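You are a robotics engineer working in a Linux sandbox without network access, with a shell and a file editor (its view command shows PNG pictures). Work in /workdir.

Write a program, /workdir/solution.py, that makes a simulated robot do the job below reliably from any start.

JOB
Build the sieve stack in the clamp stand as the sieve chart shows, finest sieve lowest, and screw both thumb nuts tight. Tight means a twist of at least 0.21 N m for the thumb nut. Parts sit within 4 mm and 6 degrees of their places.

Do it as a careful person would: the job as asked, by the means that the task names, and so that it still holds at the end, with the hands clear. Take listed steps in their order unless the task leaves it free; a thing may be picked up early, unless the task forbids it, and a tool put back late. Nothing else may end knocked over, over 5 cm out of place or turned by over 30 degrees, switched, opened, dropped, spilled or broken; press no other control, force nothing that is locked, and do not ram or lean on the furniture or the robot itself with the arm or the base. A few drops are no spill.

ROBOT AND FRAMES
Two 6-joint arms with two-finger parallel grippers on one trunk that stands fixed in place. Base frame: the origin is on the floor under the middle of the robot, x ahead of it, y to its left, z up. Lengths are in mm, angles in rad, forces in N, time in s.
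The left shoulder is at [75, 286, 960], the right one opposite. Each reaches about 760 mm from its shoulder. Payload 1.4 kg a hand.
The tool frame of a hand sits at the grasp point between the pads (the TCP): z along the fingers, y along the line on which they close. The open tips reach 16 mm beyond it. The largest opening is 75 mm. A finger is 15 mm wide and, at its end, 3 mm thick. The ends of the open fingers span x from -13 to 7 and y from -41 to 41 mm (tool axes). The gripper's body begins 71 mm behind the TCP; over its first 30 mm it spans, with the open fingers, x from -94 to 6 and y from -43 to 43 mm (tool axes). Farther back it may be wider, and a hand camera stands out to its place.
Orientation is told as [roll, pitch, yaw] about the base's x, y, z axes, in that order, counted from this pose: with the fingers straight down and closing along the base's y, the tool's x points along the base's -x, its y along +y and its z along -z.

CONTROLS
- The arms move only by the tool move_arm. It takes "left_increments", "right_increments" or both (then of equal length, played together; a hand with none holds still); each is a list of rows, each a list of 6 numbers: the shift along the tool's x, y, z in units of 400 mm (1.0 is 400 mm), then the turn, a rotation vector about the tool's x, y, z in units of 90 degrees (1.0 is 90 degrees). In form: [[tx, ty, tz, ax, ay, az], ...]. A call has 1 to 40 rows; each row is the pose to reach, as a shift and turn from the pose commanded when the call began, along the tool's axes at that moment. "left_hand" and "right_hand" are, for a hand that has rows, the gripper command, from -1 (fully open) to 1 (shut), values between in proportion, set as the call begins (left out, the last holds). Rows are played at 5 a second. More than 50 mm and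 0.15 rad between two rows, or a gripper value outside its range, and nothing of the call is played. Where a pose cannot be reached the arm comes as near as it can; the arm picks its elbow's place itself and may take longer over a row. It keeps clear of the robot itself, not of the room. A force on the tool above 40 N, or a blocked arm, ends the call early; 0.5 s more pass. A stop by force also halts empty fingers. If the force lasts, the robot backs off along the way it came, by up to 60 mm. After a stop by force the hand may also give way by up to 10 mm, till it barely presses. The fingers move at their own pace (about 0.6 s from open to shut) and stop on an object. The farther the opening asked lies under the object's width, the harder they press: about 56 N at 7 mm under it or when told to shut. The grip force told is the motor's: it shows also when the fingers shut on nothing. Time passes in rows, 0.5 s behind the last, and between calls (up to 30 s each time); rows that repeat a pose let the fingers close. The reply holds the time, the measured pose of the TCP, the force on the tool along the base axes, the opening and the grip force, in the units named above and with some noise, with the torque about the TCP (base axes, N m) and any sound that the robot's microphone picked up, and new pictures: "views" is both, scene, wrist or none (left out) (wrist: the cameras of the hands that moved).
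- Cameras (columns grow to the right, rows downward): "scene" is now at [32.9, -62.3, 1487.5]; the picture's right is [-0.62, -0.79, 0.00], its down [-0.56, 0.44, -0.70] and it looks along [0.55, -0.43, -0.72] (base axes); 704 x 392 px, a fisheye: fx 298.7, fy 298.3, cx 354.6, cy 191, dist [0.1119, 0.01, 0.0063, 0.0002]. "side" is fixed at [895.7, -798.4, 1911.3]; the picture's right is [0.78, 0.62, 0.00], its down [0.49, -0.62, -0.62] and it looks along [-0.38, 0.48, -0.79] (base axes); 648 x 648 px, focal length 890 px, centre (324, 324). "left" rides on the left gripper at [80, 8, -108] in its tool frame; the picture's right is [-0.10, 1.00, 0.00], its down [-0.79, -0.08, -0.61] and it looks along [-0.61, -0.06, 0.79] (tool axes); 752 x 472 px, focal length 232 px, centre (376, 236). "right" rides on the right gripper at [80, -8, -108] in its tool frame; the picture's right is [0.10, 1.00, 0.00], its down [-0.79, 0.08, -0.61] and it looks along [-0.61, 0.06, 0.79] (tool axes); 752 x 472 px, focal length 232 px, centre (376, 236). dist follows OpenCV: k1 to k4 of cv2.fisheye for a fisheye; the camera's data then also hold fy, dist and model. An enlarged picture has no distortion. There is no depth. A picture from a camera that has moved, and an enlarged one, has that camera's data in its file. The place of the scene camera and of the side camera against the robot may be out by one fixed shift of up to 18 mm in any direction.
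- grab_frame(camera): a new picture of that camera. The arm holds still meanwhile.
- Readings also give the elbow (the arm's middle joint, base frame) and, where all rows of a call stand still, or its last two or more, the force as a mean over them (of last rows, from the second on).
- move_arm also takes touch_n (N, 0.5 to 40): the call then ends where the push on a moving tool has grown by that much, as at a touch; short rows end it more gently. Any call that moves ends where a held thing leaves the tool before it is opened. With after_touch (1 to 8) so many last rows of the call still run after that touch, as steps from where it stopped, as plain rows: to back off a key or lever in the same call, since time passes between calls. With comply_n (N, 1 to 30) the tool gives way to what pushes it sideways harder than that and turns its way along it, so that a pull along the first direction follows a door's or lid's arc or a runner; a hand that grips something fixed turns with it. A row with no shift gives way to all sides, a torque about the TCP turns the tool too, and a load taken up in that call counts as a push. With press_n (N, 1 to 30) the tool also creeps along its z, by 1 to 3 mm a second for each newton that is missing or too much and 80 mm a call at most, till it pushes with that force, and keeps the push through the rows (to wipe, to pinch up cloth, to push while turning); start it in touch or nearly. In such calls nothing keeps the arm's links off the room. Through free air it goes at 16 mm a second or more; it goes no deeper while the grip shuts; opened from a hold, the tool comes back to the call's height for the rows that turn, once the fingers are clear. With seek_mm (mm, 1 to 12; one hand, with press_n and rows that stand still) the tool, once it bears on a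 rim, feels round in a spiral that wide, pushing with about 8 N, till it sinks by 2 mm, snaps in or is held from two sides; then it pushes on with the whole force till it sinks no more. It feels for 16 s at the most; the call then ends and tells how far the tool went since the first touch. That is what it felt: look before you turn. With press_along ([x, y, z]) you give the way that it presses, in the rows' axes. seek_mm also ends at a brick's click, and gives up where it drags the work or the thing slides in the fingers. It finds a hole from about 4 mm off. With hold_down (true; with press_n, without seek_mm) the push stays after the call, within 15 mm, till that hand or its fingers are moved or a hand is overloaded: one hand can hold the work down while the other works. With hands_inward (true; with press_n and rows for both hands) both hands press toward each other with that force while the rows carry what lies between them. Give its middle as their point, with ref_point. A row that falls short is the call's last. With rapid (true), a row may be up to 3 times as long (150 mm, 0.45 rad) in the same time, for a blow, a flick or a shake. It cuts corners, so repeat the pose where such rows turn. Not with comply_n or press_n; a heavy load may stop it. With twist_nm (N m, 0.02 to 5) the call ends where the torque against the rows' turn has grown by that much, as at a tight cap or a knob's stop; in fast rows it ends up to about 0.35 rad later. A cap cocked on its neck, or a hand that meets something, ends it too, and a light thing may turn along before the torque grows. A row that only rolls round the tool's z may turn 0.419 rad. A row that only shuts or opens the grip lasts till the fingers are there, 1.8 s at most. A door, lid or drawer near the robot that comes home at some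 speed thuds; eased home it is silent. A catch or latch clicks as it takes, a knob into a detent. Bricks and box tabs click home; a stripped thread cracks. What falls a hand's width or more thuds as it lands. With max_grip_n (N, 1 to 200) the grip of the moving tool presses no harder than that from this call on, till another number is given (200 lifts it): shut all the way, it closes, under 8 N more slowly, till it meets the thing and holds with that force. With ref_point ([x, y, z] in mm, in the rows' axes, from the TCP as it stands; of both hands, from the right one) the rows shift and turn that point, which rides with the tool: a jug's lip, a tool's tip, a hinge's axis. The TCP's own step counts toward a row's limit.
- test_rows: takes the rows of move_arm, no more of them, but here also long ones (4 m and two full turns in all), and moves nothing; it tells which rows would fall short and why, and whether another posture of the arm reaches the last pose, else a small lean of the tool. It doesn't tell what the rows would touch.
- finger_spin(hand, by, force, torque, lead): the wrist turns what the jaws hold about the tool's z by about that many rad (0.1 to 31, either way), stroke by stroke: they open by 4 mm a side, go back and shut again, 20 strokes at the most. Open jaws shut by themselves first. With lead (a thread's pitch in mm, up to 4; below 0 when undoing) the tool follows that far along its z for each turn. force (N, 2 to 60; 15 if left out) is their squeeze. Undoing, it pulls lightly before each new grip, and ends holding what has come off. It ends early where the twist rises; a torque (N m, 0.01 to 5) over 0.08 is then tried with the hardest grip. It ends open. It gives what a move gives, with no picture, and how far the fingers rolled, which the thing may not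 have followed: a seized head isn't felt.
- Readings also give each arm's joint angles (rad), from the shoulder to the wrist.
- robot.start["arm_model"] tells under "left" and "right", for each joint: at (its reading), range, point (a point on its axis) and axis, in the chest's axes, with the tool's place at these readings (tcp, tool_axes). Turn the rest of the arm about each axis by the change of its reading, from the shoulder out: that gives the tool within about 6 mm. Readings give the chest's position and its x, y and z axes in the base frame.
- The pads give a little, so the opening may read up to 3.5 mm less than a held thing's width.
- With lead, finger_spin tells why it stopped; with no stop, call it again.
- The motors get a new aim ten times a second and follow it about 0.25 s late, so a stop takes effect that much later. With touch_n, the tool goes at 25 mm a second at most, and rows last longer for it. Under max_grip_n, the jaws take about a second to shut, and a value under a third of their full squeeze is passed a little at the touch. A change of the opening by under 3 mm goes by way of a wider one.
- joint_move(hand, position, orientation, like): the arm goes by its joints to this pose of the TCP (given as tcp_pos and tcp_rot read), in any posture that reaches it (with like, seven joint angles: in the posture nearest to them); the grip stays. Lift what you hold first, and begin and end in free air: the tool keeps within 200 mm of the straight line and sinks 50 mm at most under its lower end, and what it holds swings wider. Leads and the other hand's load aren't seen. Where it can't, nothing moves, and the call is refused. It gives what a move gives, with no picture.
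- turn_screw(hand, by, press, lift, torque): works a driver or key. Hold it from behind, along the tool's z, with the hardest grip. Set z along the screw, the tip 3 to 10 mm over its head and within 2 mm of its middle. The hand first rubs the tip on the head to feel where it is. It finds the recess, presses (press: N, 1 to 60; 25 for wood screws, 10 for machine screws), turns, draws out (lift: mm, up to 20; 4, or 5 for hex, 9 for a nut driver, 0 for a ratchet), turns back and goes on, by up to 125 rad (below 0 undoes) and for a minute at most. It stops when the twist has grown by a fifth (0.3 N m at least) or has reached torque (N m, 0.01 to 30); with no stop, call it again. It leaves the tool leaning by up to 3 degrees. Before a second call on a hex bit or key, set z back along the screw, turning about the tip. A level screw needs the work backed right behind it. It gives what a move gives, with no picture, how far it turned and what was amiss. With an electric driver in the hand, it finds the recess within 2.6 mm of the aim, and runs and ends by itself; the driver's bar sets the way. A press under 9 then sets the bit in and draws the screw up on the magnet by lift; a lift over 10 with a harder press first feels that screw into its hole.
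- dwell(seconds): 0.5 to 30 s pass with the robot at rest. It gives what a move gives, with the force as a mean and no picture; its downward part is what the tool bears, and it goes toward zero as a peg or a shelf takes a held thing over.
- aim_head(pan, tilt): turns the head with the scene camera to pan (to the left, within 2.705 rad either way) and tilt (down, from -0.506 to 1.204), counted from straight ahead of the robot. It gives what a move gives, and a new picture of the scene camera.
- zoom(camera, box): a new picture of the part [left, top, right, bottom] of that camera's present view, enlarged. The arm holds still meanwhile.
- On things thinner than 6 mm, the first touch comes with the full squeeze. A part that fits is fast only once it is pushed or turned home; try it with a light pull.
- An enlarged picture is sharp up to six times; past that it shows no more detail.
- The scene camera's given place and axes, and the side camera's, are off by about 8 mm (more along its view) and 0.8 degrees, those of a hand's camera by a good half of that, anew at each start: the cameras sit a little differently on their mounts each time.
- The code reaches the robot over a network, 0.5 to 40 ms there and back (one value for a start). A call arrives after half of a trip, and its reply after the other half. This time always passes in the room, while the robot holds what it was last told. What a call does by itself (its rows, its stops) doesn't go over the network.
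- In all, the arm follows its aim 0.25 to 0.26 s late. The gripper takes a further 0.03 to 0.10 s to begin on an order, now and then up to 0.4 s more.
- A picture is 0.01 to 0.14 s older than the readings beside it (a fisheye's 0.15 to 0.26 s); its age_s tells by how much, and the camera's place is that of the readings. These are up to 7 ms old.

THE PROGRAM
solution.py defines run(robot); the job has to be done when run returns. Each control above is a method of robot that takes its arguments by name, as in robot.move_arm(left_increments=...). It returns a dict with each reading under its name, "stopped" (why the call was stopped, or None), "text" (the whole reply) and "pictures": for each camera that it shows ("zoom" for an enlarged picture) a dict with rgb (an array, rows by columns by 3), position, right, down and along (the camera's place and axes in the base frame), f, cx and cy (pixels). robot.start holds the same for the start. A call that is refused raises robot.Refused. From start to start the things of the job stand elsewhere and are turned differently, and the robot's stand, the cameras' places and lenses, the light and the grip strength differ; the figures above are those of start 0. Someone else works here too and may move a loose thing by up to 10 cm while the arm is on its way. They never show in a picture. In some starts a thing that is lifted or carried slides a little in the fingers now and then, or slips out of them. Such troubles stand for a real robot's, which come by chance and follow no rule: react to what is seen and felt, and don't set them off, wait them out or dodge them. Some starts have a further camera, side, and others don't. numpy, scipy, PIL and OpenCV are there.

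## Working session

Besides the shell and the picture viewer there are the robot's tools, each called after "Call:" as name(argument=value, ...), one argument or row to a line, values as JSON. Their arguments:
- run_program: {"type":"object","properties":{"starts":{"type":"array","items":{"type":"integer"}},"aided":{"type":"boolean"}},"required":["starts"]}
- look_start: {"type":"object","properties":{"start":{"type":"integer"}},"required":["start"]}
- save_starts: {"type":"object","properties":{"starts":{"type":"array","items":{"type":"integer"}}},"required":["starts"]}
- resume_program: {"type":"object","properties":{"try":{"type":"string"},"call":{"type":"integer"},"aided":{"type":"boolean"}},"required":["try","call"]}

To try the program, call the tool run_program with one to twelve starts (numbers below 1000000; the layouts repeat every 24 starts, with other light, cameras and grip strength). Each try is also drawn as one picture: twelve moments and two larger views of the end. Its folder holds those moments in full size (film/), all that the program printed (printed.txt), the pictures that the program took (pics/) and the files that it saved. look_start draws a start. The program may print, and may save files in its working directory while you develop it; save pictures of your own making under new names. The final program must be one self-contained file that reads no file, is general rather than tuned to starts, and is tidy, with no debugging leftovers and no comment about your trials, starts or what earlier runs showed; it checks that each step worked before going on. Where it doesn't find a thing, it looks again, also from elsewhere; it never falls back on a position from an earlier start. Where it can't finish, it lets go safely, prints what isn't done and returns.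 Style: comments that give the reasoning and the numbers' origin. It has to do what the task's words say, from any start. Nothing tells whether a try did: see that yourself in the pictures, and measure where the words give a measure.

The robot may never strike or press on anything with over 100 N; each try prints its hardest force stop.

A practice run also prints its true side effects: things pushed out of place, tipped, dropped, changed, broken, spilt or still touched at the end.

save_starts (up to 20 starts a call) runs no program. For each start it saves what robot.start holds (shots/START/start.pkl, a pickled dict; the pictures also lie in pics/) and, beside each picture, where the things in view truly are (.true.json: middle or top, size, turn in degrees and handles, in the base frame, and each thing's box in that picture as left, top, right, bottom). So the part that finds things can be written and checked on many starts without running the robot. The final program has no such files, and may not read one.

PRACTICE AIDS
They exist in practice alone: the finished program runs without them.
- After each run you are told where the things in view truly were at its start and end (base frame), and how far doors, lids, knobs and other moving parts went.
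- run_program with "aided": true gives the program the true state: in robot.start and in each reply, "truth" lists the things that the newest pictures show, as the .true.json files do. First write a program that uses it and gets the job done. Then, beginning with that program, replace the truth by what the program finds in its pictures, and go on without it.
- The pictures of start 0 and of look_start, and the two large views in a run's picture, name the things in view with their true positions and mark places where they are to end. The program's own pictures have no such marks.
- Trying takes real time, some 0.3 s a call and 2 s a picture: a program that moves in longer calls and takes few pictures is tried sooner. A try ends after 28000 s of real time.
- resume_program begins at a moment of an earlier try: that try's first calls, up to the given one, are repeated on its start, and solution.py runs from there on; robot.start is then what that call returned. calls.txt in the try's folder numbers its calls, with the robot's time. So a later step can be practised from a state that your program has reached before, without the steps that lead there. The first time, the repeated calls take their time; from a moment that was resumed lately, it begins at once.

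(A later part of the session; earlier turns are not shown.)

```bash
cd /workdir && cat src/h_nuts.py src/i_run.py; cat dev/b.sh; cat dev/m0.py; ls dev
```

```text
# ---------------------------------------------------------------------------
# Screwing the nuts down.
# ---------------------------------------------------------------------------

THREAD_PITCH = 1.25  # M8
NUT_TILT = 74 * DEG  # gives the longest swings, 105 to 140 degrees
NUT_OPENING = 46.0  # 9 mm of room on each side of the head while the hand swings back
TIGHT = 0.26  # N m: the 0.21 that is asked for, and twice the reading's noise on top
HOME = 0.42  # N m: as much again as rubbing on the sleeve can take before the nut is home
PIN = -20 * Z  # a command this much too low pins the stand to the bench with about 12 N


class Swing:
    """No hand can stand upright over a rod, so a nut is taken from the side and turned
    by swinging the whole hand about it, stroke by stroke, clockwise as seen from above."""

    def __init__(self, job, nut):
        self.job, self.nut = job, nut
        self.arm, arc = max(self.free_arcs(), key=lambda option: len(option[1]))
        # The wrist's play is taken up in the first 8 degrees, before the fingers shut.
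        self.yaws = np.linspace(arc[0] - 8 * DEG, arc[-1], 6)
        self.entry = arc[0] - min(45 * DEG, (arc[0] - arc[-1]) / 2)
        self.aims = []  # the commands for the turning point and for each of the yaws
        self.at_start = None  # the arm's offset and skew where a stroke begins
        self.friction = []  # the twist that the joints' friction alone shows

    def place(self):
        return compose(self.job.stand.pose, self.nut.pose)

    def grip(self, yaw, back=0):
        """The head's middle lies 10 mm up, and 3 mm beyond the TCP it is well within the pads."""
        return self.place()[0] + 10 * Z - (3 + back) * ahead(yaw), hand_axes(yaw, NUT_TILT)

    def free_arcs(self):
        job = self.job
        posts = job.posts()
        posts = posts[norm(posts[:, :2] - self.place()[0][:2]) > 6]
        yaws = job.facing() + np.arange(100, -101, -5) * DEG
        poses = [self.grip(yaw) for yaw in yaws]
        for arm in job.arms:
            free = arm.clearances(poses, NUT_OPENING, posts, job.bench) > 9
            free &= [arm.reach([pose]) > 12 for pose in poses]
            for arc in np.split(np.arange(len(yaws)), np.flatnonzero(np.diff(free)) + 1):
                yield arm, yaws[arc[free[arc]]]

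    def look(self, reach=10):
        """Correct the hand's pose by the stand and the nut, and return the nut's height over its sleeve."""
        view = self.job.sight_stand(self.arm, reach, self.place())
        nut = Part("nut", NUT, self.place())
        fit = locate([view], NUT, nut.pose, 2.5, 0.5 * DEG, 0, self.job.hiding(self.arm, nut), 0.4)
        if fit.support < ENOUGH_SUPPORT:
            raise Trouble("the nut is not to be seen on its rod")
        shift = fit.pose[0] - nut.pose[0]
        self.arm.correct(moved(nut.pose, flat(shift) / 2), nut.pose)
        self.nut.pose = moved(self.nut.pose, shift * Z)
        return self.nut.pose[0][2] - NUT_SEAT

    def lack(self, yaw):
        return self.grip(yaw)[0] - self.arm.pose[0]

    def sweep(self, aims, angle):
        """Command these poses in turn, at this angle a row."""
        rows = [pose for a, b in itertools.pairwise([self.arm.aim, *aims]) for pose in between(a, b, 12, angle)]
        stopped = self.arm.play(rows + rows[-1:])
        if stopped:
            raise Trouble(f"the {self.arm.name} arm stopped short ({stopped})")

    def __enter__(self):
        """Put the open fingers around the nut."""
        job, arm = self.job, self.arm
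        job.travel(arm, self.grip(self.entry, 70), NUT_OPENING)
        job.assemble(without=self.nut)
        job.sight_stand(arm, 25)
        arm.settle(self.grip(self.entry, 35), 2, 3)
        self.look(8)
        arm.settle(self.grip(self.entry), 2, 3)
        return self

    def rehearse(self):
        """A light push tips the stand, so the swing is first made with open
        fingers, to learn the commands that keep them centred on the nut."""
        arm = self.arm
        self.look()
        last = self.grip(self.yaws[0] + 8 * DEG)
        arm.settle(last, 1, 2)
        self.aims = [arm.aim]
        for yaw in self.yaws:
            pose, aim = self.grip(yaw), self.aims[-1]
            aim = aim[0] + pose[0] - last[0], pose[1] @ last[1].T @ aim[1]
            self.sweep([aim], 0.08)
            self.friction.append(arm.torque)
            self.look()
            self.aims.append(moved(aim, self.lack(yaw) * (1, 1, 0.6)))
            self.at_start = self.at_start or (arm.offset, arm.skew)
            last = pose

    def __exit__(self, *_):
        arm = self.arm
        arm.set_opening(NUT_OPENING)
        arm.settle(self.grip(self.entry), 3, 4)
        arm.nudge(self.grip(self.entry, 85))
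        self.job.assemble()

    def swing_back(self):
        """Go to where a stroke begins. Returns the nut's height."""
        now = heading(self.arm.aim[1])
        self.sweep([aim for aim in self.aims[::-1] if heading(aim[1]) > now], 0.14)
        self.sweep(self.aims[1:2], 0.08)
        self.arm.offset, self.arm.skew = self.at_start
        height = self.look()
        self.at_start = self.arm.offset, self.arm.skew
        lack = self.lack(self.yaws[0])
        self.aims = [moved(aim, 0.6 * lack) for aim in self.aims]
        return height

    def shut(self, force):
        self.arm.play(self.aims[1:2] * 2)
        self.arm.play(self.aims[1:2], 0, max_grip_n=force)
        low, high = GRIPS[NUT][2]
        if not low < self.arm.gap < high:
            raise Trouble(f"the fingers read {self.arm.gap:.0f} mm on the nut")

    def stroke(self):
        """With 4 N the fingers slide on the nut sooner than drag the stand, and sinking
        by 1 mm from yaw to yaw they rather press it onto the bench than lift it."""
        self.shut(4)
        self.sweep([moved(aim, -k * Z) for k, aim in enumerate(self.aims[2:], 1)], 0.09)
        self.arm.set_opening(NUT_OPENING)

    def run_down(self):
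        """Turn the nut till it just meets its sleeve."""
        advance = THREAD_PITCH * np.ptp(self.yaws) / (2 * np.pi)
        for _ in range(2 * int((THREAD_START - NUT_SEAT) / advance)):
            height = self.swing_back()
            if height > advance / 2:
                self.stroke()
            if height < 1.5 * advance:
                return
        raise Trouble(f"the nut stays {height:.1f} mm over its sleeve")

    def stand_turns_along(self):
        """Whether the hand has turned 5 degrees less against the stand than its motors tell."""
        arm = self.arm
        self.job.sight_stand(arm, 15, self.place())
        return turn_vector(arm.pose[1] @ (arm.reading[1] @ self.at_start[1]).T)[2] > 5 * DEG

    def firm_stroke(self):
        """Turn with the hardest grip, and read the twist every 5 degrees, so that the
        stand cannot be turned by much more. Returns the twist if the nut got tight."""
        self.shut(200)
        self.sweep([moved(self.aims[1], PIN)], 0.06)
        for aim in [pose for a, b in itertools.pairwise(self.aims[1:]) for pose in between(a, b, 50, 5.5 * DEG)]:
            self.sweep([moved(aim, PIN)], 0.06)
            twist = self.arm.torque - np.mean(self.friction)
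            tight = twist > HOME or twist > TIGHT and self.stand_turns_along()
            if tight:
                break
        self.sweep([aim], 0.06)
        self.arm.set_opening(NUT_OPENING)
        return twist if tight else None

    def tighten(self):
        # Two turns take up far more than any slack that is left in the stack.
        for _ in range(int(4 * np.pi / np.ptp(self.yaws)) + 1):
            self.swing_back()
            twist = self.firm_stroke()
            if twist:
                print(f"A nut is tight at {twist:.2f} N m.")
                return
        raise Trouble("the twist on the nut does not rise")


def screw(job, which, *stages):
    """Take a nut, the right (0) or the left (1), through these stages."""
    with Swing(job, [part for part in job.fitted if part.shape is NUT][which]) as swing:
        swing.rehearse()
        for stage in stages:
            stage(swing)


# ---------------------------------------------------------------------------
# The whole job.
# ---------------------------------------------------------------------------

TRIES = 5


def steps_of(job):
    """The steps as (what they do, how). The bar rocks on the lid's knob, so neither nut
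    gets tight before both are down; and as one gets tight, the stand may turn a little."""
    return [("find the parts", job.survey),
            *((f"fit the {name}", job.fit_next) for name, _ in SEATS),
            ("run the right nut down", lambda: screw(job, 0, Swing.run_down)),
            ("screw the left nut tight", lambda: screw(job, 1, Swing.run_down, Swing.tighten)),
            ("find the stand again", job.survey),
            ("screw the right nut tight", lambda: screw(job, 0, Swing.tighten)),
            ("look the finished stack over", job.survey)]


def attempt(job, what, step):
    """Do a step. After a failure the hand is emptied and all is looked for anew."""
    for failures in range(TRIES):
        try:
            if failures:
                job.back_out()
                job.survey()
            step()
            return True
        except (Trouble, job.robot.Refused) as trouble:
            print(f"Could not {what}: {trouble}.")
    return False


def clear_hands(job):
    """Put down whatever is held and park the arms."""
    for step in (job.back_out, job.park_all):
        try:
            step()
        except (Trouble, job.robot.Refused) as trouble:
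            print(f"Could not clear the hands: {trouble}.")


def run(robot):
    job = Job(robot)
    steps = steps_of(job)
    while steps and attempt(job, *steps[0]):
        steps.pop(0)
    clear_hands(job)
    if steps:
        print("Not done: " + ", ".join(what for what, _ in steps) + ".")
    else:
        print("The stack is built and both nuts are tight.")
#!/bin/bash
# dev/b.sh MAIN [RUN CALL]: builds a development solution.py
cd /workdir; { cat src/*.py dev/harness.py; if [ -n "$2" ]; then echo "RESUME = ('$2', $3)"; else echo "RESUME = None"; fi; cat dev/$1.py; } > solution.py; python3 -m py_compile solution.py
def main(job):
    if job is None: job = Job(SPY); job.done = 0
    steps = steps_of(job)[job.done:]
    while steps and attempt(job, *steps[0]):
        steps.pop(0); job.done += 1; checkpoint(job)
    clear_hands(job); print('left', len(steps))
b.sh
e1.py
e2.py
e3.py
e4.py
e5.py
e6.py
e7.py
e8.py
e9.py
fs.py
harness.py
hz.py
kin.py
lay.py
m0.py
m1.py
m2.py
m3.py
m4.py
m5.py
m6.py
mv.py
notes.py
pnp.py
prof.py
refit.py
sheet.py
tplan.py
tsurvey.py
tswing.py
util.py
v.py
xbase.py
```

```bash
cd /workdir && cat dev/harness.py dev/tplan.py dev/lay.py dev/mv.py dev/refit.py dev/fs.py; nproc; free -g
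```

```text
# ---- development harness (never part of the final program) ----
import pickle, io, traceback, time, os
from PIL import Image
np.set_printoptions(precision=1, suppress=True, linewidth=200, legacy='1.25')
G = globals()
_print = print; _log = open('log.txt', 'w')
def print(*a, **k):
    t = str(a[0])
    if t.startswith('Could not'): a = (SPY.n, *a)
    _print(*a, file=_log, flush=True)
    if not t.startswith(('  ', '==')) and ' PICK ' not in t: _print(*a)
SHN = {id(G[k]): k for k in ('SIEVE','LID','BAR','SLEEVE','NUT','STAND','FINGERTIPS','RODS')}
class Spy:
    def __init__(s, robot, n=0):
        s.r = robot; s.n = n; s.start = robot.start; s.Refused = robot.Refused; s.truth = robot.start.get('truth'); s.t = 0; s.last = {}; s.cost = {}
    def __getattr__(s, name):
        def call(**k):
            s.n += 1; t0 = time.time(); r = getattr(s.r, name)(**k); s.cost.setdefault(name, []).append(time.time() - t0)
            if r.get('truth') and r.get('pictures'): s.truth = r['truth']
            s.t = r.get('t', s.t)
            if 'left_tcp_pos' in r: s.last = r
            odd = [x for x in r if 'reach' in x or 'sound' in x or 'heard' in x]
            if r.get('stopped') or odd: print(f'  !! {s.n}', r.get('stopped'), [(x[:40], str(r[x])[:80]) for x in odd])
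            return r
        return call
SPY = None; T0 = time.time()
def _draw(view, shape, pose, others, im=None, col=(0,255,255)):
    im = np.ascontiguousarray(view.rgb.astype(np.uint8)).copy() if im is None else im
    P, T = shape.edges(pose, view.eye, others); px, _ = view.outline(pose, P, T)
    for u, v in px[view.shows(px)]: cv2.circle(im, (int(round(u)), int(round(v))), 1, col, -1)
    return im
class _P(pickle.Pickler):
    def persistent_id(s, o):
        if o is SPY: return 'SPY'
        if id(o) in SHN: return SHN[id(o)]
        if isinstance(o, type) and G.get(o.__name__) is o and o.__module__ == Job.__module__: return o.__name__
    def reducer_override(s, o):
        if not isinstance(o, type) and type(o).__module__ == Job.__module__: return (object.__new__, (type(o),), {k: v for k, v in o.__dict__.items() if k != 'smooth'})
        return NotImplemented
class _U(pickle.Unpickler):
    def persistent_load(s, k): return G[k]
def dump(o, f):
    with open(f, 'wb') as h: _P(h).dump(o)
def load(f): return _U(open(f, 'rb')).load()
_locate = locate; _last = [None, None]; FITS = []
def locate(views, shape, guess, reach, tilt=2*DEG, yaw=0.0, others=(), grain=0.8):
    t0 = time.time(); fit = _locate(views, shape, guess, reach, tilt, yaw, others, grain); v = views[-1]
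    nm = SHN.get(id(shape), 'ASM')
    at = np.zeros(3) if nm not in ('ASM', 'STAND', 'RODS') else Z * np.clip(v.eye[2] - 50 - guess[0][2], 0, 240)
    print(f'  {SPY.n} {nm} r{reach:g} s{fit.support:.2f} d', fit.pose[0] + fit.pose[1] @ at - guess[0] - guess[1] @ at, 'a', turn_vector(fit.pose[1] @ guess[1].T) / DEG, f'{time.time()-t0:.1f}s')
    im = _draw(v, shape, fit.pose, others, _last[1] if _last[0] == SPY.n else None, (255,0,255) if _last[0] == SPY.n else (0,255,255)); _last[:] = SPY.n, im
    Image.fromarray(im[::-1, ::-1]).save(f'f{SPY.n:04d}.jpg', quality=80)
    FITS.append((SPY.n, [(w.eye, w.axes, w.f, w.centre, int(w.rgb.astype(np.int64).sum())) for w in views], shape, guess, reach, tilt, yaw, others, grain, fit))
    return fit
def tr(names, near):
    C = [t for t in SPY.truth or [] if any(n in t['name'] for n in names)]
    return min(C, key=lambda t: norm(np.array(t['centre']) - near)) if C else None
def wrap_method(cls, name, before=None, after=None):
    f = getattr(cls, name, None)
    if f is None: return
    def g(s, *a, **k):
        if before: before(s, *a, **k)
        r = f(s, *a, **k)
        if after: after(s, r, *a, **k)
        return r
    setattr(cls, name, g)
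def _fit_after(job, miss, arm, seat, *a):
    p = compose(arm.pose, arm.hold); nm = arm.held.name.split()[-1]
    t = tr(['test sieve' if nm == 'sieve' else nm], p[0]); s = tr(['clamp stand'], p[0]); extra = ''
    if t and s:
        T = np.array(t['centre'], float) - t['size'][2] / 2 * Z - np.array([*s['centre'][:2], 775]); extra = f"true {T - (seat[0] - job.stand.pose[0])} tilt {t.get('tilt')} yaw {t['yaw']} stand {s['centre'][:2]} {s['yaw']} {s.get('tilt')}"
    print(f'  {SPY.n} miss', miss, f'lean {lean(p[1])/DEG:.1f} gap {arm.gap}', extra)
wrap_method(Job, 'sight_fit', after=_fit_after)
wrap_method(Job, 'pick', before=lambda j, c, p: print(f'{SPY.n} t={SPY.t:.0f} PICK {p.name}', p.pose[0], f'{c.arm.name} tilt {c.tilt/DEG:.0f} yaw {c.pick_yaw/DEG:.0f}/{c.place_yaw/DEG:.0f} ease {c.ease:.0f}'),
            after=lambda j, r, c, p: print(f'  held gap {c.arm.gap} hold', c.arm.hold[0], 'offset', c.arm.offset, 'skew', turn_vector(c.arm.skew) / DEG))
wrap_method(Job, 'survey', after=lambda j, r, *a, **k: print(f'  {SPY.n}', "survey", len(j.loose), 'of', len(j.to_fit), 'bench', round(j.bench, 1), j.stand.pose[0]))
wrap_method(Arm, 'lower', after=lambda a, r, goal, *x, **k: print(f'  {SPY.n} lowered', a.pose[0] - goal[0], 'cmd', a.aim[0] - a.reading[0]))
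MOVES = []
wrap_method(Arm, 'play', after=lambda a, r, aims, *x, **k: MOVES.append((SPY.n, a.name, a.aim, a.reading, a.gap, SPY.last[a.name + '_force'], SPY.last[a.name + '_wrist_torque'], len(aims))))
def checkpoint(job):
    dump(job, f'state{SPY.n:04d}.pkl'); print(f'== checkpoint {SPY.n} t {SPY.t:.0f} wall {time.time() - T0:.0f}')
def tru(p):
    t = tr(['nut'], p); s = tr(['clamp stand'], p)
    return f"nut {t and (t['centre'], t['yaw'])} st {s and (s['centre'][:2], s['yaw'], s.get('tilt'))}".replace('.0', '')
wrap_method(Swing, 'swing_back', after=lambda s, h: print(f'  {SPY.n} h {h:.2f}', s.lack(s.yaws[0]), tru(s.place()[0])))
wrap_method(Swing, 'rehearse', after=lambda s, h: print(f'  {SPY.n} rehearsed', s.arm.name, s.yaws / DEG, s.friction))
def run(robot):
    global SPY
    SPY = Spy(robot, RESUME[1] if RESUME else 0)
    try:
        main(load(f'/workdir/runs/{RESUME[0]}/state{RESUME[1]:04d}.pkl') if RESUME else None)
    except Exception: print(traceback.format_exc()[-900:])
    dump(FITS, 'fits.pkl'); dump(MOVES, 'moves.pkl'); print('calls', SPY.n, 't', SPY.t, 'wall', round(time.time() - T0), {k: (len(v), round(sum(v))) for k, v in SPY.cost.items()})
exec(open('/workdir/dev/v.py').read())
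sys.path.insert(0,'/workdir/dev'); from lay import layout
class R: start=pickle.load(open('shots/0/start.pkl','rb'))
arms=[Arm(R,'left'),Arm(R,'right')]
names=list(BANDS)+['lid','bar','sleeve','sleeve','nut','nut']
def d(c): return f"{c.arm.name[0]}{c.tilt/DEG:.0f}/{c.pick_yaw/DEG:.0f}/{c.place_yaw/DEG:.0f}:{c.ease:.0f}"
for s in range(24):
    L=layout(s); st=[t for t in L if t['name']=='clamp stand']
    S=np.array([*st[0]['centre'][:2],775.]) if st else np.array({7:(565,60,775.),11:(515,-40,775.),16:(515,-90,775.)}[s])
    stand=Part('stand',STAND,standing(S,np.pi/2))
    T=[t for n in('pan','test sieve','sieve lid','clamp bar','sleeve','nut') for t in L if n in t['name']]
    parts=[Part(n,SHAPES[n],tpose(t)) for n,t in zip(names,T)]
    seats=[(PLATE_TOP+k*PITCH)*Z for k in range(8)]+[BAR_SEAT*Z]+[x*X+ROD_TOP*Z for x in(-58,58,-58,58)]
    out=[];t0=time.time()
    for p,seat in zip(list(parts),seats):
        parts.remove(p); P=compose(stand.pose,(seat,LEVEL))[0]; posts=posts_of(parts+[stand])
        if p.shape is BAR:
            b=bearing(p.pose[1][:,0]); o=[]
            for y in np.arange(-60,61,10)*DEG:
                c1=plan_carry(arms,BAR,End(p.pose[0],[b,b+np.pi],(0,50),posts),End(P,[y],(15,0),posts),775)
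                c2=plan_carry(arms,BAR,End(P,[y],(15,0,60),posts),End(P,[np.pi/2,-np.pi/2],(55,0),posts),775,np.arange(70,89,2)*DEG,80*DEG)
                o.append((min(c1.ease,c2.ease),d(c1)+'>'+d(c2)))
            out.append('|'+max(o)[1]+'|')
        else:
            out.append(d(plan_carry(arms,p.shape,End(p.pose[0],None,(0,50),posts),End(P,None,(15,0),posts),775)))
        if p.shape not in(NUT,SLEEVE): stand.shape=stand.shape.joined(p.shape,seat)
    print(s,S[:2],' '.join(out),round(time.time()-t0))
import json,glob,numpy as np
def layout(s):
    out=[]
    for f in sorted(glob.glob(f'/workdir/shots/{s}/pics/*.true.json')):
        for t in json.load(open(f))['things']:
            if not any(t['name']==o['name'] and t['centre']==o['centre'] for o in out): out.append(t)
    return out
if __name__=='__main__':
    for s in range(24):
        L=layout(s)
        if s+24<40: L+= [t for t in layout(s+24) if not any(t['name']==o['name'] and np.hypot(*(np.array(t['centre'])-o['centre'])[:2])<15 for o in L)] if 0 else []
        g=lambda n:[(int(t['centre'][0]),int(t['centre'][1])) for t in L if n in t['name']]
        print(s,'ST',g('clamp stand'),'bar',g('bar'),[t['yaw'] for t in L if 'bar' in t['name']],'lid',g('lid'),'nut',g('nut'),'slv',g('sleeve'),'pan',g('pan'),'sv',g('test sieve'))
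# dev/mv.py RUN a b : moves in joint space
exec(open('/workdir/dev/refit.py').read().split("if __name__")[0])
np.set_printoptions(precision=1,legacy='1.25')
M=_U(open(rdir(sys.argv[1])+'/moves.pkl','rb')).load(); P={}
for n,a,aim,rd,gap,F,T,k in M:
    b=ARM_BASE*(1,1 if a=='left' else -1,1); qa,sa=posture(b,aim); qr,sr=posture(b,rd)
    if int(sys.argv[2])<=n<=int(sys.argv[3]): print(n,a[0],k,'dA',aim[0]-P[a][0][0],'dR',rd[0]-P[a][1][0],'dqA',np.int32(1e3*(qa-P[a][2])),'dqR',np.int32(1e3*(qr-P[a][3])),'lead',np.int32(1e3*(qa-qr)),round(sa))
    P[a]=aim,rd,qa,qr
# offline access to the fits of a run: fits(run) -> (call, views, shape, guess, reach, tilt, yaw, others, grain, fit)
exec(open('/workdir/dev/v.py').read())
G=globals(); SPY=None
class _U(pickle.Unpickler):
    def persistent_load(s,k): return G[k]
def rdir(run): return glob.glob(f'/workdir/runs/{run}*')[0] if '_' not in run else '/workdir/runs/'+run
def fits(run):
    d=rdir(run); P={}
    for f in sorted(glob.glob(d+'/pics/*zoom.png')):
        im=np.array(Image.open(f).convert('RGB')); P[int(im.astype(np.int64).sum())]=im
    for n,vs,*rest in _U(open(d+'/fits.pkl','rb')).load():
        yield (n,[View(P[v[4]],*v[:4]) for v in vs],*rest)
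def sname(shape): return next((k for k in ('SIEVE','LID','BAR','SLEEVE','NUT','STAND','FINGERTIPS','RODS') if G[k] is shape),'ASM')
if __name__=='__main__' and len(sys.argv)>1:
    T=0
    for n,views,shape,guess,reach,tilt,yaw,others,grain,old in fits(sys.argv[1]):
        t0=time.time(); f=locate(views,shape,guess,reach,tilt,yaw,others,grain); dt=time.time()-t0; T+=dt
        if norm(f.pose[0]-old.pose[0])>1.0 or abs(f.support-old.support)>.03 or dt>1.5: print(n,sname(shape),reach,f'{old.support:.2f}->{f.support:.2f}',f.pose[0]-old.pose[0],f'{dt:.1f}s')
    print('time',T)
# dev/fs.py RUN ncols scale calls... -> /tmp/s.png (overlay pictures)
import sys,glob
from PIL import Image,ImageDraw
d=glob.glob(f'/workdir/runs/{sys.argv[1]}*')[0] if '_' not in sys.argv[1] else '/workdir/runs/'+sys.argv[1]; nc=int(sys.argv[2]); s=float(sys.argv[3]); N=[]
A=sorted(int(f[-8:-4]) for f in glob.glob(d+'/f[0-9]*.jpg'))
for a in sys.argv[4:]:
    N+=[n for n in A if int(a.split('-')[0])<=n<=int(a.split('-')[-1])]
w,h=int(752*s),int(472*s); W=Image.new('RGB',(w*min(nc,len(N)),h*((len(N)+nc-1)//nc)))
for k,n in enumerate(N):
    im=Image.open(f'{d}/f{n:04d}.jpg').resize((w,h),Image.LANCZOS); ImageDraw.Draw(im).text((4,4),str(n),fill=(255,255,0)); W.paste(im,(w*(k%nc),h*(k//nc)))
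W.save('/tmp/s.png')
2
               total        used        free      shared  buff/cache   available
Mem:               3           0           3           0           0           3
Swap:              0           0           0
```

```bash
cd /workdir && python3 dev/lay.py | head -60; ls runs | tail -20
```

```text
0 ST [(565, -140)] bar [(396, -223)] [-85.0] lid [(449, -494)] nut [(491, -290), (598, -370)] slv [(403, -387), (494, -4)] pan [(571, 13)] sv [(424, 1), (468, -374), (527, 103), (457, -93), (560, -290), (417, 94)]
1 ST [(515, -90)] bar [(362, -163)] [-90.0] lid [(384, -302)] nut [(362, -393), (412, -173)] slv [(448, -73), (430, -121)] pan [(481, 47)] sv [(371, 44), (491, -449), (473, 148), (372, -36), (503, -340), (367, 131)]
2 ST [(565, -90)] bar [(418, -194)] [-97.0] lid [(410, -324)] nut [(483, -271), (403, -397)] slv [(423, 53), (470, -168)] pan [(608, 46)] sv [(516, 44), (594, -392), (577, 159), (470, -69), (564, -280), (475, 131)]
3 ST [(465, 60)] bar [(310, -65)] [93.0] lid [(362, -254)] nut [(487, -274), (357, -178)] slv [(378, -3), (376, 44)] pan [(489, 188)] sv [(383, 203), (487, -175), (473, 277), (335, 112), (467, -78), (378, 295)]
4 ST [(515, 10)] bar [(372, -83)] [-92.0] lid [(371, -310)] nut [(438, -98), (532, -351)] slv [(448, -177), (367, -216)] pan [(509, 138)] sv [(406, 145), (546, -213), (543, 232), (396, 55), (516, -115), (447, 239)]
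5 ST [(465, 10)] bar [(315, -78)] [-90.0] lid [(321, -207)] nut [(369, -112), (393, -187)] slv [(481, 254), (326, -282)] pan [(473, 147)] sv [(323, 139), (420, -257), (408, 237), (348, 46), (470, -136), (310, 231)]
6 ST [(565, -90)] bar [(411, -184)] [-81.0] lid [(478, -453)] nut [(577, -313), (474, -163)] slv [(480, -114), (473, -352)] pan [(587, 48)] sv [(459, 46), (585, -386), (563, 140), (453, -53), (563, -218), (467, 129)]
7 ST [] bar [(417, -40)] [-86.0] lid [(423, -158)] nut [(487, 128), (493, -128)] slv [(489, 46), (498, -231)] pan [(563, 193)] sv [(411, 193), (591, -224), (575, 289), (565, -125), (428, -287), (434, 280)]
8 ST [(515, -90)] bar [(342, -223)] [-87.0] lid [(417, -264)] nut [(531, -328), (490, -428)] slv [(429, -140), (459, 42)] pan [(560, 35)] sv [(388, 47), (398, -360), (523, 121), (410, -36), (508, -215), (380, 138)]
9 ST [(565, -90)] bar [(426, -193)] [-103.0] lid [(408, -416)] nut [(448, -331), (515, -319)] slv [(491, -245), (577, -310)] pan [(573, 31)] sv [(436, 77), (572, -412), (576, 150), (430, -18), (573, -215), (397, 157)]
10 ST [(565, 10)] bar [(415, -82)] [-93.0] lid [(457, -224)] nut [(421, -310), (468, -116)] slv [(407, 105), (593, -200)] pan [(606, 137)] sv [(441, 163), (564, -275), (580, 219), (447, 38), (565, -131), (460, 250)]
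11 ST [] bar [(361, -144)] [-90.0] lid [(385, -268)] nut [(424, -205), (450, -266)] slv [(317, 133), (409, -342)] pan [(470, 90)] sv [(385, 97), (521, -321), (541, 180), (421, -18), (520, -177), (459, 196)]
12 ST [(615, 10)] bar [(501, -71)] [-58.0] lid [(489, -216)] nut [(557, -237), (542, -318)] slv [(416, -137), (540, 133)] pan [(612, 142)] sv [(434, 155), (620, -215), (613, 230), (482, 56), (612, -139), (523, 216)]
13 ST [(465, -90)] bar [(311, -196)] [-94.0] lid [(409, -451)] nut [(340, -332), (317, -386)] slv [(370, -115), (406, -358)] pan [(493, 47)] sv [(405, 48), (476, -316), (475, 136), (328, -40), (446, -221), (347, 140)]
14 ST [(515, -140)] bar [(359, -236)] [-92.0] lid [(417, -402)] nut [(350, 1), (414, -320)] slv [(344, -358), (420, -204)] pan [(532, -2)] sv [(415, 4), (518, -492), (542, 82), (399, -82), (514, -274), (456, 92)]
15 ST [(565, 10)] bar [(441, -111)] [-95.0] lid [(466, -335)] nut [(461, -238), (541, -351)] slv [(514, -99), (385, -242)] pan [(540, 145)] sv [(426, 145), (560, -215), (568, 228), (419, 63), (572, -120), (443, 224)]
16 ST [] bar [(363, -168)] [-84.0] lid [(375, -412)] nut [(516, -242), (336, -308)] slv [(331, 59), (476, -334)] pan [(513, 50)] sv [(406, 45), (538, -348), (525, 143), (403, -35), (445, -230), (418, 145)]
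17 ST [(565, 10)] bar [(506, -154)] [-93.0] lid [(438, -217)] nut [(537, -315), (477, -313)] slv [(513, 162), (527, -263)] pan [(576, 152)] sv [(445, 141), (574, -192), (556, 240), (415, 19), (433, -94), (461, 238)]
18 ST [(565, -90)] bar [(440, -226)] [176.0] lid [(451, -424)] nut [(403, -344), (497, 37)] slv [(502, -350), (502, -113)] pan [(562, 47)] sv [(435, 47), (575, -328), (569, 129), (431, -70), (566, -240), (415, 127)]
19 ST [(515, -140)] bar [(350, -213)] [-94.0] lid [(372, -394)] nut [(443, 69), (500, -453)] slv [(436, -197), (547, -472)] pan [(558, 4)] sv [(442, -5), (477, -354), (519, 96), (381, -93), (481, -270), (361, 82)]
20 ST [(515, -40)] bar [(360, -136)] [-89.0] lid [(405, -353)] nut [(410, -191), (551, -362)] slv [(367, 97), (407, -83)] pan [(558, 101)] sv [(456, 116), (448, -260), (559, 205), (391, 19), (506, -173), (364, 168)]
21 ST [(515, -90)] bar [(346, -230)] [-93.0] lid [(416, -265)] nut [(493, -264), (484, -209)] slv [(479, 43), (383, -124)] pan [(554, 51)] sv [(396, 41), (540, -405), (479, 145), (395, -64), (428, -403), (384, 157)]
22 ST [(565, -140)] bar [(401, -211)] [-83.0] lid [(487, -369)] nut [(589, -435), (391, -381)] slv [(562, -364), (482, -207)] pan [(502, -4)] sv [(407, -47), (455, -476), (545, 96), (471, -142), (575, -290), (456, 94)]
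23 ST [(515, 10)] bar [(371, -72)] [-96.0] lid [(338, -239)] nut [(419, -223), (473, -230)] slv [(459, 230), (436, -47)] pan [(524, 150)] sv [(393, 152), (459, -322), (565, 253), (396, 68), (514, -122), (386, 238)]
014_start5
014_start7
014_start9
015_start0
016_start0
017_start0
018_start0
019_start0
020_start0
021_start4
022_start0
023_start0
024_start0
025_start0
026_start0
027_start0
028_start0
029_start0
030_start51
030_start60
```

```bash
cd /workdir && cat runs/030_start60/log.txt | cut -c1-170 | head -150
```

```text
  12 FINGERTIPS r20 s0.94 d [-4.5 -1.7  3.5] a [-0.1 -0.1  0.3] 0.6s
  14 STAND r45 s0.60 d [-19.3   9.3  -4.2] a [-7.   0.3  0.7] 6.7s
  15 STAND r12 s0.60 d [-0.4  0.1 -0. ] a [-0.1 -0.   0.1] 2.1s
  16 FINGERTIPS r20 s0.74 d [ 0.3 -1.6 -4.1] a [0.  0.3 0.1] 0.5s
  18 FINGERTIPS r20 s0.77 d [ 1.1 -1.2 -4.1] a [-0.2  0.3  0.1] 0.3s
  21 STAND r45 s0.70 d [-16.4  14.2   8.7] a [ 5.4 -1.  -3.4] 5.9s
  22 STAND r12 s0.69 d [ 0.5 -0.8 -0.3] a [-0.  -0.1 -0.5] 1.9s
  22 survey 13 of 13 bench 772.4 [632.5  -2.9 772.4]
== checkpoint 22 t 40 wall 58
22 t=40 PICK pan [629.2 130.8 772.4] left tilt 40 yaw -17/-7 ease 14
  25 SIEVE r25 s0.62 d [ 4.1 -1.1  7.5] a [ 0.1 -2.1 -0. ] 0.6s
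  27 SIEVE r7 s0.59 d [-0.2  0.   0.2] a [0.  0.1 0. ] 0.2s
  31 SIEVE r5 s0.65 d [0.  0.8 0.1] a [ 0.2  0.  -0. ] 0.2s
  35 SIEVE r6 s0.72 d [ 1.9 -1.  -0.5] a [ 0.  -0.9 -0. ] 0.5s
  held gap 35.2 hold [18.6  0.3 20.8] offset [-18.   12.2   5.5] skew [-3.4  1.4  5.2]
  37 STAND r20 s0.63 d [2.2 1.9 5. ] a [ 0.3 -0.9 -0.1] 1.5s
  37 SIEVE r6 s0.64 d [ 0.8 -0.1 -0.4] a [-0.  -0.2 -0. ] 0.4s
  40 STAND r7 s0.49 d [1.6 0.  2.7] a [-0.1  0.3 -0.4] 0.6s
  40 SIEVE r3 s0.71 d [-0.2  0.   0.2] a [ 0.  -0.4 -0. ] 0.1s
  40 miss [ 1.4  0.9 18.5] lean 0.8 gap 35.4 
  45 STAND r7 s0.47 d [ 0.2 -0.4  0.7] a [-0.1  0.5 -0.7] 0.8s
  45 SIEVE r3 s0.76 d [-0.1 -0.  -0. ] a [-0.  -0.1 -0. ] 0.1s
  45 miss [-0.4  1.   7.8] lean 0.7 gap 35.4 
  48 lowered [-0.7  0.3 -0.8] cmd [ 2.4 -2.6 -0.5]
  49 STAND r7 s0.48 d [-0.3 -0.1 -0.8] a [ 0.  -0.2  0.7] 0.7s
  49 SIEVE r3 s0.74 d [-0.  0. -0.] a [ 0.  -0.1  0. ] 0.1s
  49 miss [-0.9  0.7  0.5] lean 0.2 gap 35.8 
  54 STAND r12 s0.63 d [-1.9 -2.6 -0.5] a [-0.2 -0.6 -0.3] 0.8s
  54 SIEVE r5 s0.66 d [0.2 0.3 0.5] a [ 1.   1.7 -0. ] 0.3s
== checkpoint 54 t 95 wall 103
54 t=95 PICK 0.125 mm sieve [448.5 143.6 772.4] left tilt 40 yaw -22/-7 ease 14
  56 SIEVE r25 s0.58 d [ 2.1 -1.8  2.3] a [ 0.5 -0.9  0. ] 0.6s
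  59 SIEVE r7 s0.55 d [-1.2 -1.1 -0.8] a [-0.1  0.1  0. ] 0.1s
  63 SIEVE r5 s0.63 d [ 0.1  1.  -0.6] a [ 0.  -0.1 -0. ] 0.1s
  68 SIEVE r6 s0.65 d [ 2.9 -0.6 -0.4] a [-0.2 -1.3  0. ] 0.2s
  held gap 35.3 hold [18.7  0.3 20.4] offset [-18.    9.8   3.8] skew [-3.9  1.1  4.8]
  70 ASM r20 s0.62 d [-0.7  0.7 -1. ] a [ 0.1 -0.1  0.3] 1.1s
  70 SIEVE r6 s0.59 d [ 0.2  0.1 -0.1] a [ 0.  -0.2 -0. ] 0.2s
  73 ASM r7 s0.52 d [3.1 2.7 2.3] a [0.2 0.7 0. ] 0.5s
  73 SIEVE r3 s0.63 d [ 0.   0.1 -0. ] a [-0.  -0.2 -0. ] 0.1s
  73 miss [-1.7 -3.4 18.4] lean 1.3 gap 35.5 
  79 ASM r7 s0.53 d [0.2 0.  0.2] a [-0.  -0.1 -0. ] 0.5s
  79 SIEVE r3 s0.64 d [ 0.  -0.1 -0.1] a [-0.  -0.2 -0. ] 0.1s
  79 miss [ 1.2 -0.2 10.4] lean 0.5 gap 35.5 
  85 ASM r7 s0.54 d [ 0.3 -0.8  2. ] a [-0.2 -0.5  0. ] 0.7s
  85 SIEVE r3 s0.63 d [ 0.1  0.1 -0. ] a [ 0.1 -0.4 -0. ] 0.1s
  85 miss [-1.5  1.3  4.3] lean 0.6 gap 35.5 
  91 ASM r7 s0.55 d [-0.5  0.1 -0.8] a [0. 0. 0.] 0.6s
  91 SIEVE r3 s0.61 d [ 0.1 -0.  -0. ] a [-0.1 -0.2 -0. ] 0.1s
  91 miss [-2.6  2.2  5.8] lean 0.6 gap 35.8 
  96 ASM r7 s0.56 d [-0.7 -0.5 -0.9] a [ 0.1  0.  -0. ] 0.7s
  96 SIEVE r3 s0.63 d [ 0.1 -0.1 -0.1] a [-0.1 -0.1  0. ] 0.1s
  96 miss [ 0.5  0.1 10.3] lean 0.3 gap 35.9 
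  100 lowered [ 3.4 -1.8  4.5] cmd [-5.   1.5 -8.2]
  101 ASM r7 s0.46 d [-0.7 -0.6 -1.7] a [0.3 0.4 0.1] 0.6s
  101 SIEVE r3 s0.60 d [ 0.3 -0.  -0.1] a [-0.  -0.2 -0. ] 0.1s
  101 miss [ 5.3 -1.6  6.4] lean 2.1 gap 36.0 
  104 ASM r7 s0.51 d [ 0.7 -0.2  1.9] a [-0.1  0.5  0. ] 0.7s
  104 SIEVE r3 s0.61 d [ 0.1  0.1 -0.1] a [-0.  -0.1 -0. ] 0.1s
  104 miss [ 3.6 -0.9 15. ] lean 1.8 gap 36.0 
  110 ASM r7 s0.55 d [-0.   0.  -1.4] a [-0.2 -0.7 -0.3] 0.6s
  110 SIEVE r3 s0.58 d [ 0.  0. -0.] a [ 0.1 -0.2 -0. ] 0.1s
  110 miss [ 1.5 -0.5 15.6] lean 0.1 gap 36.2 
  114 ASM r7 s0.55 d [-0.3 -0.4  1.3] a [-0.1 -0.1 -0.1] 0.8s
  114 SIEVE r3 s0.64 d [-0. -0.  0.] a [-0.  -0.2 -0. ] 0.1s
  114 miss [-0.3  0.1  9.4] lean 0.4 gap 36.2 
  121 lowered [0.6 0.2 0.2] cmd [ 2.3 -3.9 -0.6]
  122 ASM r7 s0.50 d [0.8 0.7 0. ] a [0.1 0.1 1.1] 0.6s
  122 SIEVE r3 s0.62 d [ 0.3 -0.  -0.1] a [ 0.  -0.1  0. ] 0.1s
  122 miss [ 0.3 -0.6  0.4] lean 0.3 gap 36.2 
  130 ASM r12 s0.62 d [-2.5 -2.5 -1.5] a [-0.3 -0.  -1.3] 0.7s
  130 SIEVE r5 s0.61 d [ 1.3 -0.9  0.4] a [1.2 1.3 0. ] 0.2s
== checkpoint 130 t 176 wall 187
130 t=176 PICK 0.25 mm sieve [ 641.3 -231.2  772.4] right tilt 46 yaw 7/9 ease 13
  133 SIEVE r25 s0.63 d [-2.1 -2.2  2.3] a [-1. -1.  0.] 0.7s
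  135 SIEVE r7 s0.64 d [-0.4 -0.2 -0.2] a [-0.1  0.2 -0. ] 0.1s
  140 SIEVE r5 s0.61 d [-0.2 -1.2 -0.4] a [-0. -0.  0.] 0.1s
  150 SIEVE r6 s0.72 d [4.4 1.3 2.6] a [ 0.6 -6.3 -0. ] 0.2s
  held gap 34.8 hold [19.6  0.1 19.2] offset [-21.5  17.5   6.1] skew [-0.3  1.9 -5.8]
  152 ASM r20 s0.66 d [ 1.1 -2.2  1.8] a [ 0.  -0.6  0.9] 1.1s
  152 SIEVE r6 s0.73 d [ 0.6  0.1 -0.2] a [ 0.2 -0.3  0. ] 0.2s
  155 ASM r7 s0.53 d [3.5 0.6 6.2] a [ 0.2 -0.6 -1.1] 0.7s
  155 SIEVE r3 s0.81 d [-0.3 -0.1  0.1] a [-0.2 -0.   0. ] 0.1s
  155 miss [-2.6 -1.3 11.4] lean 0.5 gap 35.1 
  161 ASM r7 s0.51 d [-0.8 -0.5 -3.7] a [-0.4  0.5  1.1] 0.7s
  161 SIEVE r3 s0.82 d [ 0.2  0.1 -0.1] a [ 0.1 -0.2 -0. ] 0.1s
  161 miss [ 5.8  3.4 21.7] lean 2.1 gap 35.0 
  167 ASM r7 s0.38 d [-6.5 -4.2  0.9] a [-0.9  1.3 -1. ] 0.6s
  168 ASM r27 s0.52 d [-0.4 -1.2 -1.3] a [ 0.2 -0.3 -0.4] 2.2s
  168 SIEVE r3 s0.80 d [ 0.4  0.1 -0.2] a [ 0.2 -0.2 -0. ] 0.1s
  168 miss [-4.1 -2.7  6.9] lean 1.1 gap 35.0 
  174 ASM r7 s0.52 d [0.4 0.3 1.8] a [ 0.3 -1.1 -0.4] 0.6s
  174 SIEVE r3 s0.81 d [-0.2 -0.1  0. ] a [-0.1 -0.1  0. ] 0.2s
  174 miss [-3.4 -2.4  1.9] lean 2.1 gap 35.1 
  180 ASM r7 s0.55 d [-2.  -0.8 -1.5] a [-0.6  1.3 -0.2] 0.6s
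  180 SIEVE r3 s0.79 d [ 0.1 -0.1 -0.1] a [-0.1 -0.2 -0. ] 0.1s
  180 miss [ 5.9  2.8 18.1] lean 2.6 gap 35.4 
  186 ASM r7 s0.52 d [0.5 1.4 0.3] a [-0.1  0.2 -0.2] 0.6s
  186 SIEVE r3 s0.80 d [ 0.2  0.  -0.1] a [ 0.  -0.2 -0. ] 0.1s
  186 miss [ 1.8 -0.9 10.1] lean 1.0 gap 35.4 
  194 lowered [ 0.7 -0.6  0.4] cmd [-3.  -1.1 -9.9]
  195 ASM r7 s0.57 d [-0.4 -0.  -0.9] a [0.  0.2 0.2] 0.7s
  195 SIEVE r3 s0.80 d [ 0.1  0.1 -0.1] a [ 0.   0.1 -0. ] 0.1s
  195 miss [ 1.7 -0.3  0.6] lean 0.9 gap 35.8 
  !! 198 None [('right hand out of reach, approached as f', 'row 1 (row 1: the arm is stretched; short by 11.0 mm and 0.0 rad)')]
  !! 199 None [('right hand out of reach, approached as f', 'row 1 (row 1: the arm is stretched; short by 7.0 mm and 0.0 rad)')]
  !! 200 None [('right hand out of reach, approached as f', 'row 1 (row 1: the arm is stretched; short by 7.0 mm and 0.0 rad)')]
  202 ASM r12 s0.55 d [-12.   -3.6   7.2] a [-1.1  1.2  1. ] 0.8s
  202 SIEVE r5 s0.58 d [ 2.8 -0.1 -2.8] a [ 0.5 -2.9 -0. ] 0.2s
  204 ASM r12 s0.69 d [10.5  7.7 -5.5] a [ 1.4 -0.9  0.1] 0.7s
  204 SIEVE r5 s0.75 d [ 1.3 -0.1  0.2] a [-0.6  0.5  0. ] 0.1s
== checkpoint 204 t 266 wall 286
204 t=266 PICK 0.5 mm sieve [628.9 218.8 772.4] left tilt 44 yaw -8/-7 ease 13
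  207 SIEVE r25 s0.63 d [3.8 0.  2.7] a [ 0.8 -1.3  0. ] 0.7s
  210 SIEVE r7 s0.61 d [-0.6  1.3 -0.1] a [0.  0.1 0. ] 0.1s
  215 SIEVE r5 s0.57 d [ 1.1  1.  -0.2] a [-0.1 -0.   0. ] 0.2s
  220 SIEVE r6 s0.71 d [ 3.5 -1.2  0.8] a [-0.3 -3.7  0. ] 0.2s
  held gap 35.0 hold [19.5 -0.  19.9] offset [-15.3  13.8   5.6] skew [-3.9  1.5  4.6]
  222 ASM r20 s0.57 d [ 1.6  3.  -1.1] a [0.2 1.1 0.6] 1.2s
  222 SIEVE r6 s0.65 d [ 1.4 -0.3 -0.6] a [-0.2 -0.2  0. ] 0.2s
  225 ASM r7 s0.51 d [0.7 0.3 1.3] a [ 0.3 -0.3 -0.8] 0.6s
  225 SIEVE r3 s0.67 d [-0.7  0.1  0.3] a [ 0.2 -0.2 -0. ] 0.1s
  225 miss [-1.4  0.3 19.6] lean 0.7 gap 35.3 
  231 ASM r7 s0.47 d [ 1.  -0.3  1.1] a [-0.1 -0.   0.1] 0.8s
  231 SIEVE r3 s0.66 d [-0.1  0.   0.1] a [-0.  -0.1  0. ] 0.1s
  231 miss [-2.9  1.8  5.7] lean 0.7 gap 35.2 
  237 ASM r7 s0.49 d [-0.  -0.5  0.9] a [-0.  -0.2  0.1] 1.0s
  237 SIEVE r3 s0.64 d [-0.  0. -0.] a [-0.  -0.1 -0. ] 0.1s
  237 miss [-1.8  1.6  5.6] lean 0.9 gap 35.2 
  243 ASM r7 s0.49 d [-0.3  0.  -1.4] a [ 0.   0.  -0.2] 0.7s
  243 SIEVE r3 s0.66 d [ 0.3  0.  -0.1] a [-0.  -0.2  0. ] 0.1s
  243 miss [ 2.8 -0.7 15.9] lean 1.0 gap 35.3 
  249 ASM r7 s0.50 d [ 0.4  0.6 -0.2] a [-0.   0.1  0. ] 0.8s
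  249 SIEVE r3 s0.66 d [ 0.   0.1 -0. ] a [ 0.  -0.1  0. ] 0.1s
  249 miss [ 1.6 -0.5 14.3] lean 0.7 gap 35.8 
  252 lowered [-0.3 -0.5 -0.3] cmd [ 1.8 -3.   0.1]
  253 ASM r7 s0.50 d [-0.5 -0.7 -0.9] a [-0.1 -0.2 -0. ] 0.7s
  253 SIEVE r3 s0.70 d [ 0.2 -0.1 -0.1] a [-0.1 -0.2 -0. ] 0.1s
  253 miss [0.5 0.4 0.8] lean 0.3 gap 35.8 
  257 ASM r12 s0.36 d [-13.    6.7  -1.2] a [ 0.8 -0.6 -2.9] 0.8s
  258 ASM r32 s0.56 d [-2.4 -0.8 -0.1] a [-0.1  0.8  0.3] 1.6s
  258 SIEVE r5 s0.64 d [ 0.8 -0.2  0.6] a [1.1 1.3 0. ] 0.2s
== checkpoint 258 t 335 wall 362
258 t=335 PICK 1 mm sieve [498.5  43.1 772.4] left tilt 48 yaw -30/-7 ease 13
  260 SIEVE r25 s0.66 d [ 1.6 -1.7  1.4] a [-0.7 -2.6  0. ] 0.7s
  263 SIEVE r7 s0.60 d [-2.3 -1.2 -1.3] a [ 0.2  0.3 -0. ] 0.2s
  266 SIEVE r5 s0.55 d [-0.3 -0.5 -0.3] a [-0.1 -0.1  0. ] 0.1s
  271 SIEVE r6 s0.63 d [ 5.2 -3.   1. ] a [-1.8 -3.4  0. ] 0.3s
  held gap 35.8 hold [21.4  0.2 19.8] offset [-21.   10.4   4.9] skew [-4.1  1.4  4.9]
  273 ASM r20 s0.56 d [ 0.5  0.4 -1.4] a [0.  0.2 0.3] 1.3s
```

```bash
cd /workdir && cat runs/030_start51/log.txt | cut -c1-170 | sed -n 95,175p
```

```text
  145 lowered [ 0.6 -0.7  0.5] cmd [ 1.3 -0.9 -2.6]
  146 ASM r7 s0.53 d [-0.3 -0.6  0.4] a [0.  0.5 0.3] 1.1s
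  146 SIEVE r3 s0.77 d [ 0.1 -0.  -0. ] a [-0.  -0.3 -0. ] 0.1s
  146 miss [ 1.9 -0.2 -0.1] lean 1.1 gap 35.9 
  151 ASM r12 s0.68 d [-1.   1.1  2.8] a [-0.  -0.1  0.7] 0.8s
  151 SIEVE r5 s0.75 d [ 0.8 -1.1 -0.6] a [ 0.3 -0.2 -0. ] 0.4s
== checkpoint 151 t 227 wall 237
151 t=227 PICK 1 mm sieve [324.7 116.8 785.5] left tilt 38 yaw -35/-6 ease 15
  153 SIEVE r25 s0.61 d [ 0.9 -1.7 -2.2] a [-1.8 -0.4  0. ] 0.8s
  155 SIEVE r7 s0.56 d [-1.1  0.1 -0.4] a [0.1 0.2 0. ] 0.2s
  159 SIEVE r5 s0.67 d [-0.1 -0.3  0.1] a [ 0.1  0.  -0. ] 0.1s
  162 SIEVE r6 s0.73 d [ 1. -0. -0.] a [-0.  -0.4  0. ] 0.3s
  held gap 34.9 hold [17.6 -0.  20.7] offset [ 11.3  -1.6 -17.5] skew [-1.9 -1.9  1.7]
  164 ASM r20 s0.65 d [ 2.1  0.8 -1.6] a [ 0.2  0.4 -0.6] 1.2s
  164 SIEVE r6 s0.70 d [ 0.   0.2 -0.1] a [ 0.3  0.  -0. ] 0.3s
  167 ASM r7 s0.55 d [ 0.6 -0.8 -1.3] a [ 0.2 -0.4 -0.2] 0.7s
  167 SIEVE r3 s0.76 d [ 0.1 -0.3 -0.2] a [-0.4 -0.2 -0. ] 0.1s
  167 miss [ 1.3 -1.7 19.8] lean 0.8 gap 35.3 
  170 ASM r7 s0.56 d [-1.3 -0.1  0.6] a [-0.4 -0.5  0.5] 0.7s
  170 SIEVE r3 s0.77 d [ 0.  -0.  -0.1] a [-0.1 -0.2 -0. ] 0.1s
  170 miss [ 1.7 -0.1  9.8] lean 0.7 gap 35.4 
  174 ASM r7 s0.53 d [-0.5 -1.2  0.9] a [-0.1 -0.3 -0.7] 0.8s
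  174 SIEVE r3 s0.78 d [ 0.1 -0.1 -0. ] a [-0.1 -0.2 -0. ] 0.1s
  174 miss [0.3 0.7 8.6] lean 0.6 gap 35.7 
  178 lowered [ 0. -0. -0.] cmd [ 1.2 -2.1 -0.6]
  179 ASM r7 s0.55 d [-0.8 -0.6 -0.3] a [-0.  -0.   0.3] 1.0s
  179 SIEVE r3 s0.80 d [ 0.2 -0.1 -0.1] a [-0.1 -0.3 -0. ] 0.1s
  179 miss [ 1.4  0.5 -0.1] lean 0.5 gap 35.8 
  183 ASM r12 s0.66 d [ 1.3  2.3 -0.8] a [ 0.2  0.8 -0.2] 1.1s
  183 SIEVE r5 s0.69 d [ 0.7 -0.1 -0.1] a [ 0.7 -0.3  0. ] 0.2s
== checkpoint 183 t 268 wall 283
183 t=268 PICK 2 mm sieve [461.2 -71.7 785.5] left tilt 38 yaw -43/-10 ease 15
  185 SIEVE r25 s0.58 d [-5.  -4.3  0. ] a [-2.  -0.7  0. ] 0.7s
  188 SIEVE r7 s0.56 d [-0.5  0.2 -0.3] a [-0.1  0.6  0. ] 0.2s
  192 SIEVE r5 s0.62 d [ 0.4  0.7 -0.2] a [0.1 0.2 0. ] 0.1s
  201 SIEVE r6 s0.69 d [ 0.9 -0.1  0.2] a [ 0.  -0.2 -0. ] 0.4s
  held gap 35.1 hold [18.1  0.1 20. ] offset [  7.8  -1.4 -16.5] skew [-2.5 -1.7  1.2]
201 Could not fit the 2 mm sieve: the left arm has no free way.
  211 lowered [ 2.9 -3.  19. ] cmd [ -5.7   3.1 -12.9]
  227 ASM r45 s0.68 d [ 6.2  5.3 -3.9] a [2.2 0.6 1.5] 2.0s
  228 ASM r12 s0.66 d [-0.2  0.6 -0.2] a [0.  0.3 0.2] 0.9s
  231 ASM r45 s0.59 d [-0.1 -1.4 -1. ] a [-0.4 -0.2 -0.2] 1.8s
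  232 ASM r12 s0.58 d [ 0.1 -0.1  0.3] a [-0.   0.   0.3] 0.9s
  232 survey 8 of 8 bench 785.5 [448.8  63.2 785.6]
232 t=340 PICK 2 mm sieve [465.2 -78.7 785.5] left tilt 38 yaw -43/-15 ease 15
233 Could not fit the 2 mm sieve: the left arm has no free way.
  246 ASM r45 s0.67 d [ 0.5  0.1 -0.1] a [ 0.  -0.2 -0.3] 1.9s
  247 ASM r12 s0.65 d [-0.   0.2  0.1] a [-0.   0.1  0.1] 0.8s
  250 ASM r45 s0.59 d [-0.4  0.2 -0.4] a [-0.  -0.1 -0.4] 2.1s
  251 ASM r12 s0.59 d [-0.5 -0.1  0.4] a [ 0.1 -0.3  0.9] 0.8s
  251 survey 8 of 8 bench 785.5 [448.8  63.2 785.6]
251 t=374 PICK 2 mm sieve [465.2 -78.7 785.5] left tilt 38 yaw -43/-15 ease 15
252 Could not fit the 2 mm sieve: the left arm has no free way.
  265 ASM r45 s0.67 d [-0.8 -0.7  0.3] a [ 0.   0.3 -0.3] 2.0s
  266 ASM r12 s0.66 d [ 0.5 -0.1 -0.1] a [-0.  -0.2  0.3] 0.8s
  269 ASM r45 s0.59 d [-0.3  0.4  0.2] a [-0.1  0.7  0. ] 2.0s
  270 ASM r12 s0.59 d [ 0.7  0.1 -0.4] a [-0.  -0.3 -0.1] 0.8s
  270 survey 8 of 8 bench 785.5 [448.8  63.2 785.6]
270 t=409 PICK 2 mm sieve [465.2 -78.7 785.5] left tilt 38 yaw -43/-15 ease 15
271 Could not fit the 2 mm sieve: the left arm has no free way.
  284 ASM r45 s0.68 d [-0.4  0.  -0. ] a [-0.  -0.1 -0.1] 2.0s
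  285 ASM r12 s0.66 d [ 0.2  0.1 -0.2] a [0.  0.1 0. ] 1.1s
  288 ASM r45 s0.58 d [-0.6  0.1 -0.4] a [ 0.  -0.6 -0.7] 1.7s
  289 ASM r12 s0.59 d [ 0.7 -0.1  0.2] a [-0.   0.5  0.5] 0.8s
  289 survey 8 of 8 bench 785.5 [448.8  63.2 785.6]
289 t=444 PICK 2 mm sieve [465.2 -78.7 785.5] left tilt 38 yaw -43/-15 ease 15
290 Could not fit the 2 mm sieve: the left arm has no free way.
left 13
calls 292 t 455.2 wall 486 {'move_arm': (172, 255), 'aim_head': (5, 7), 'zoom': (115, 103)}
```

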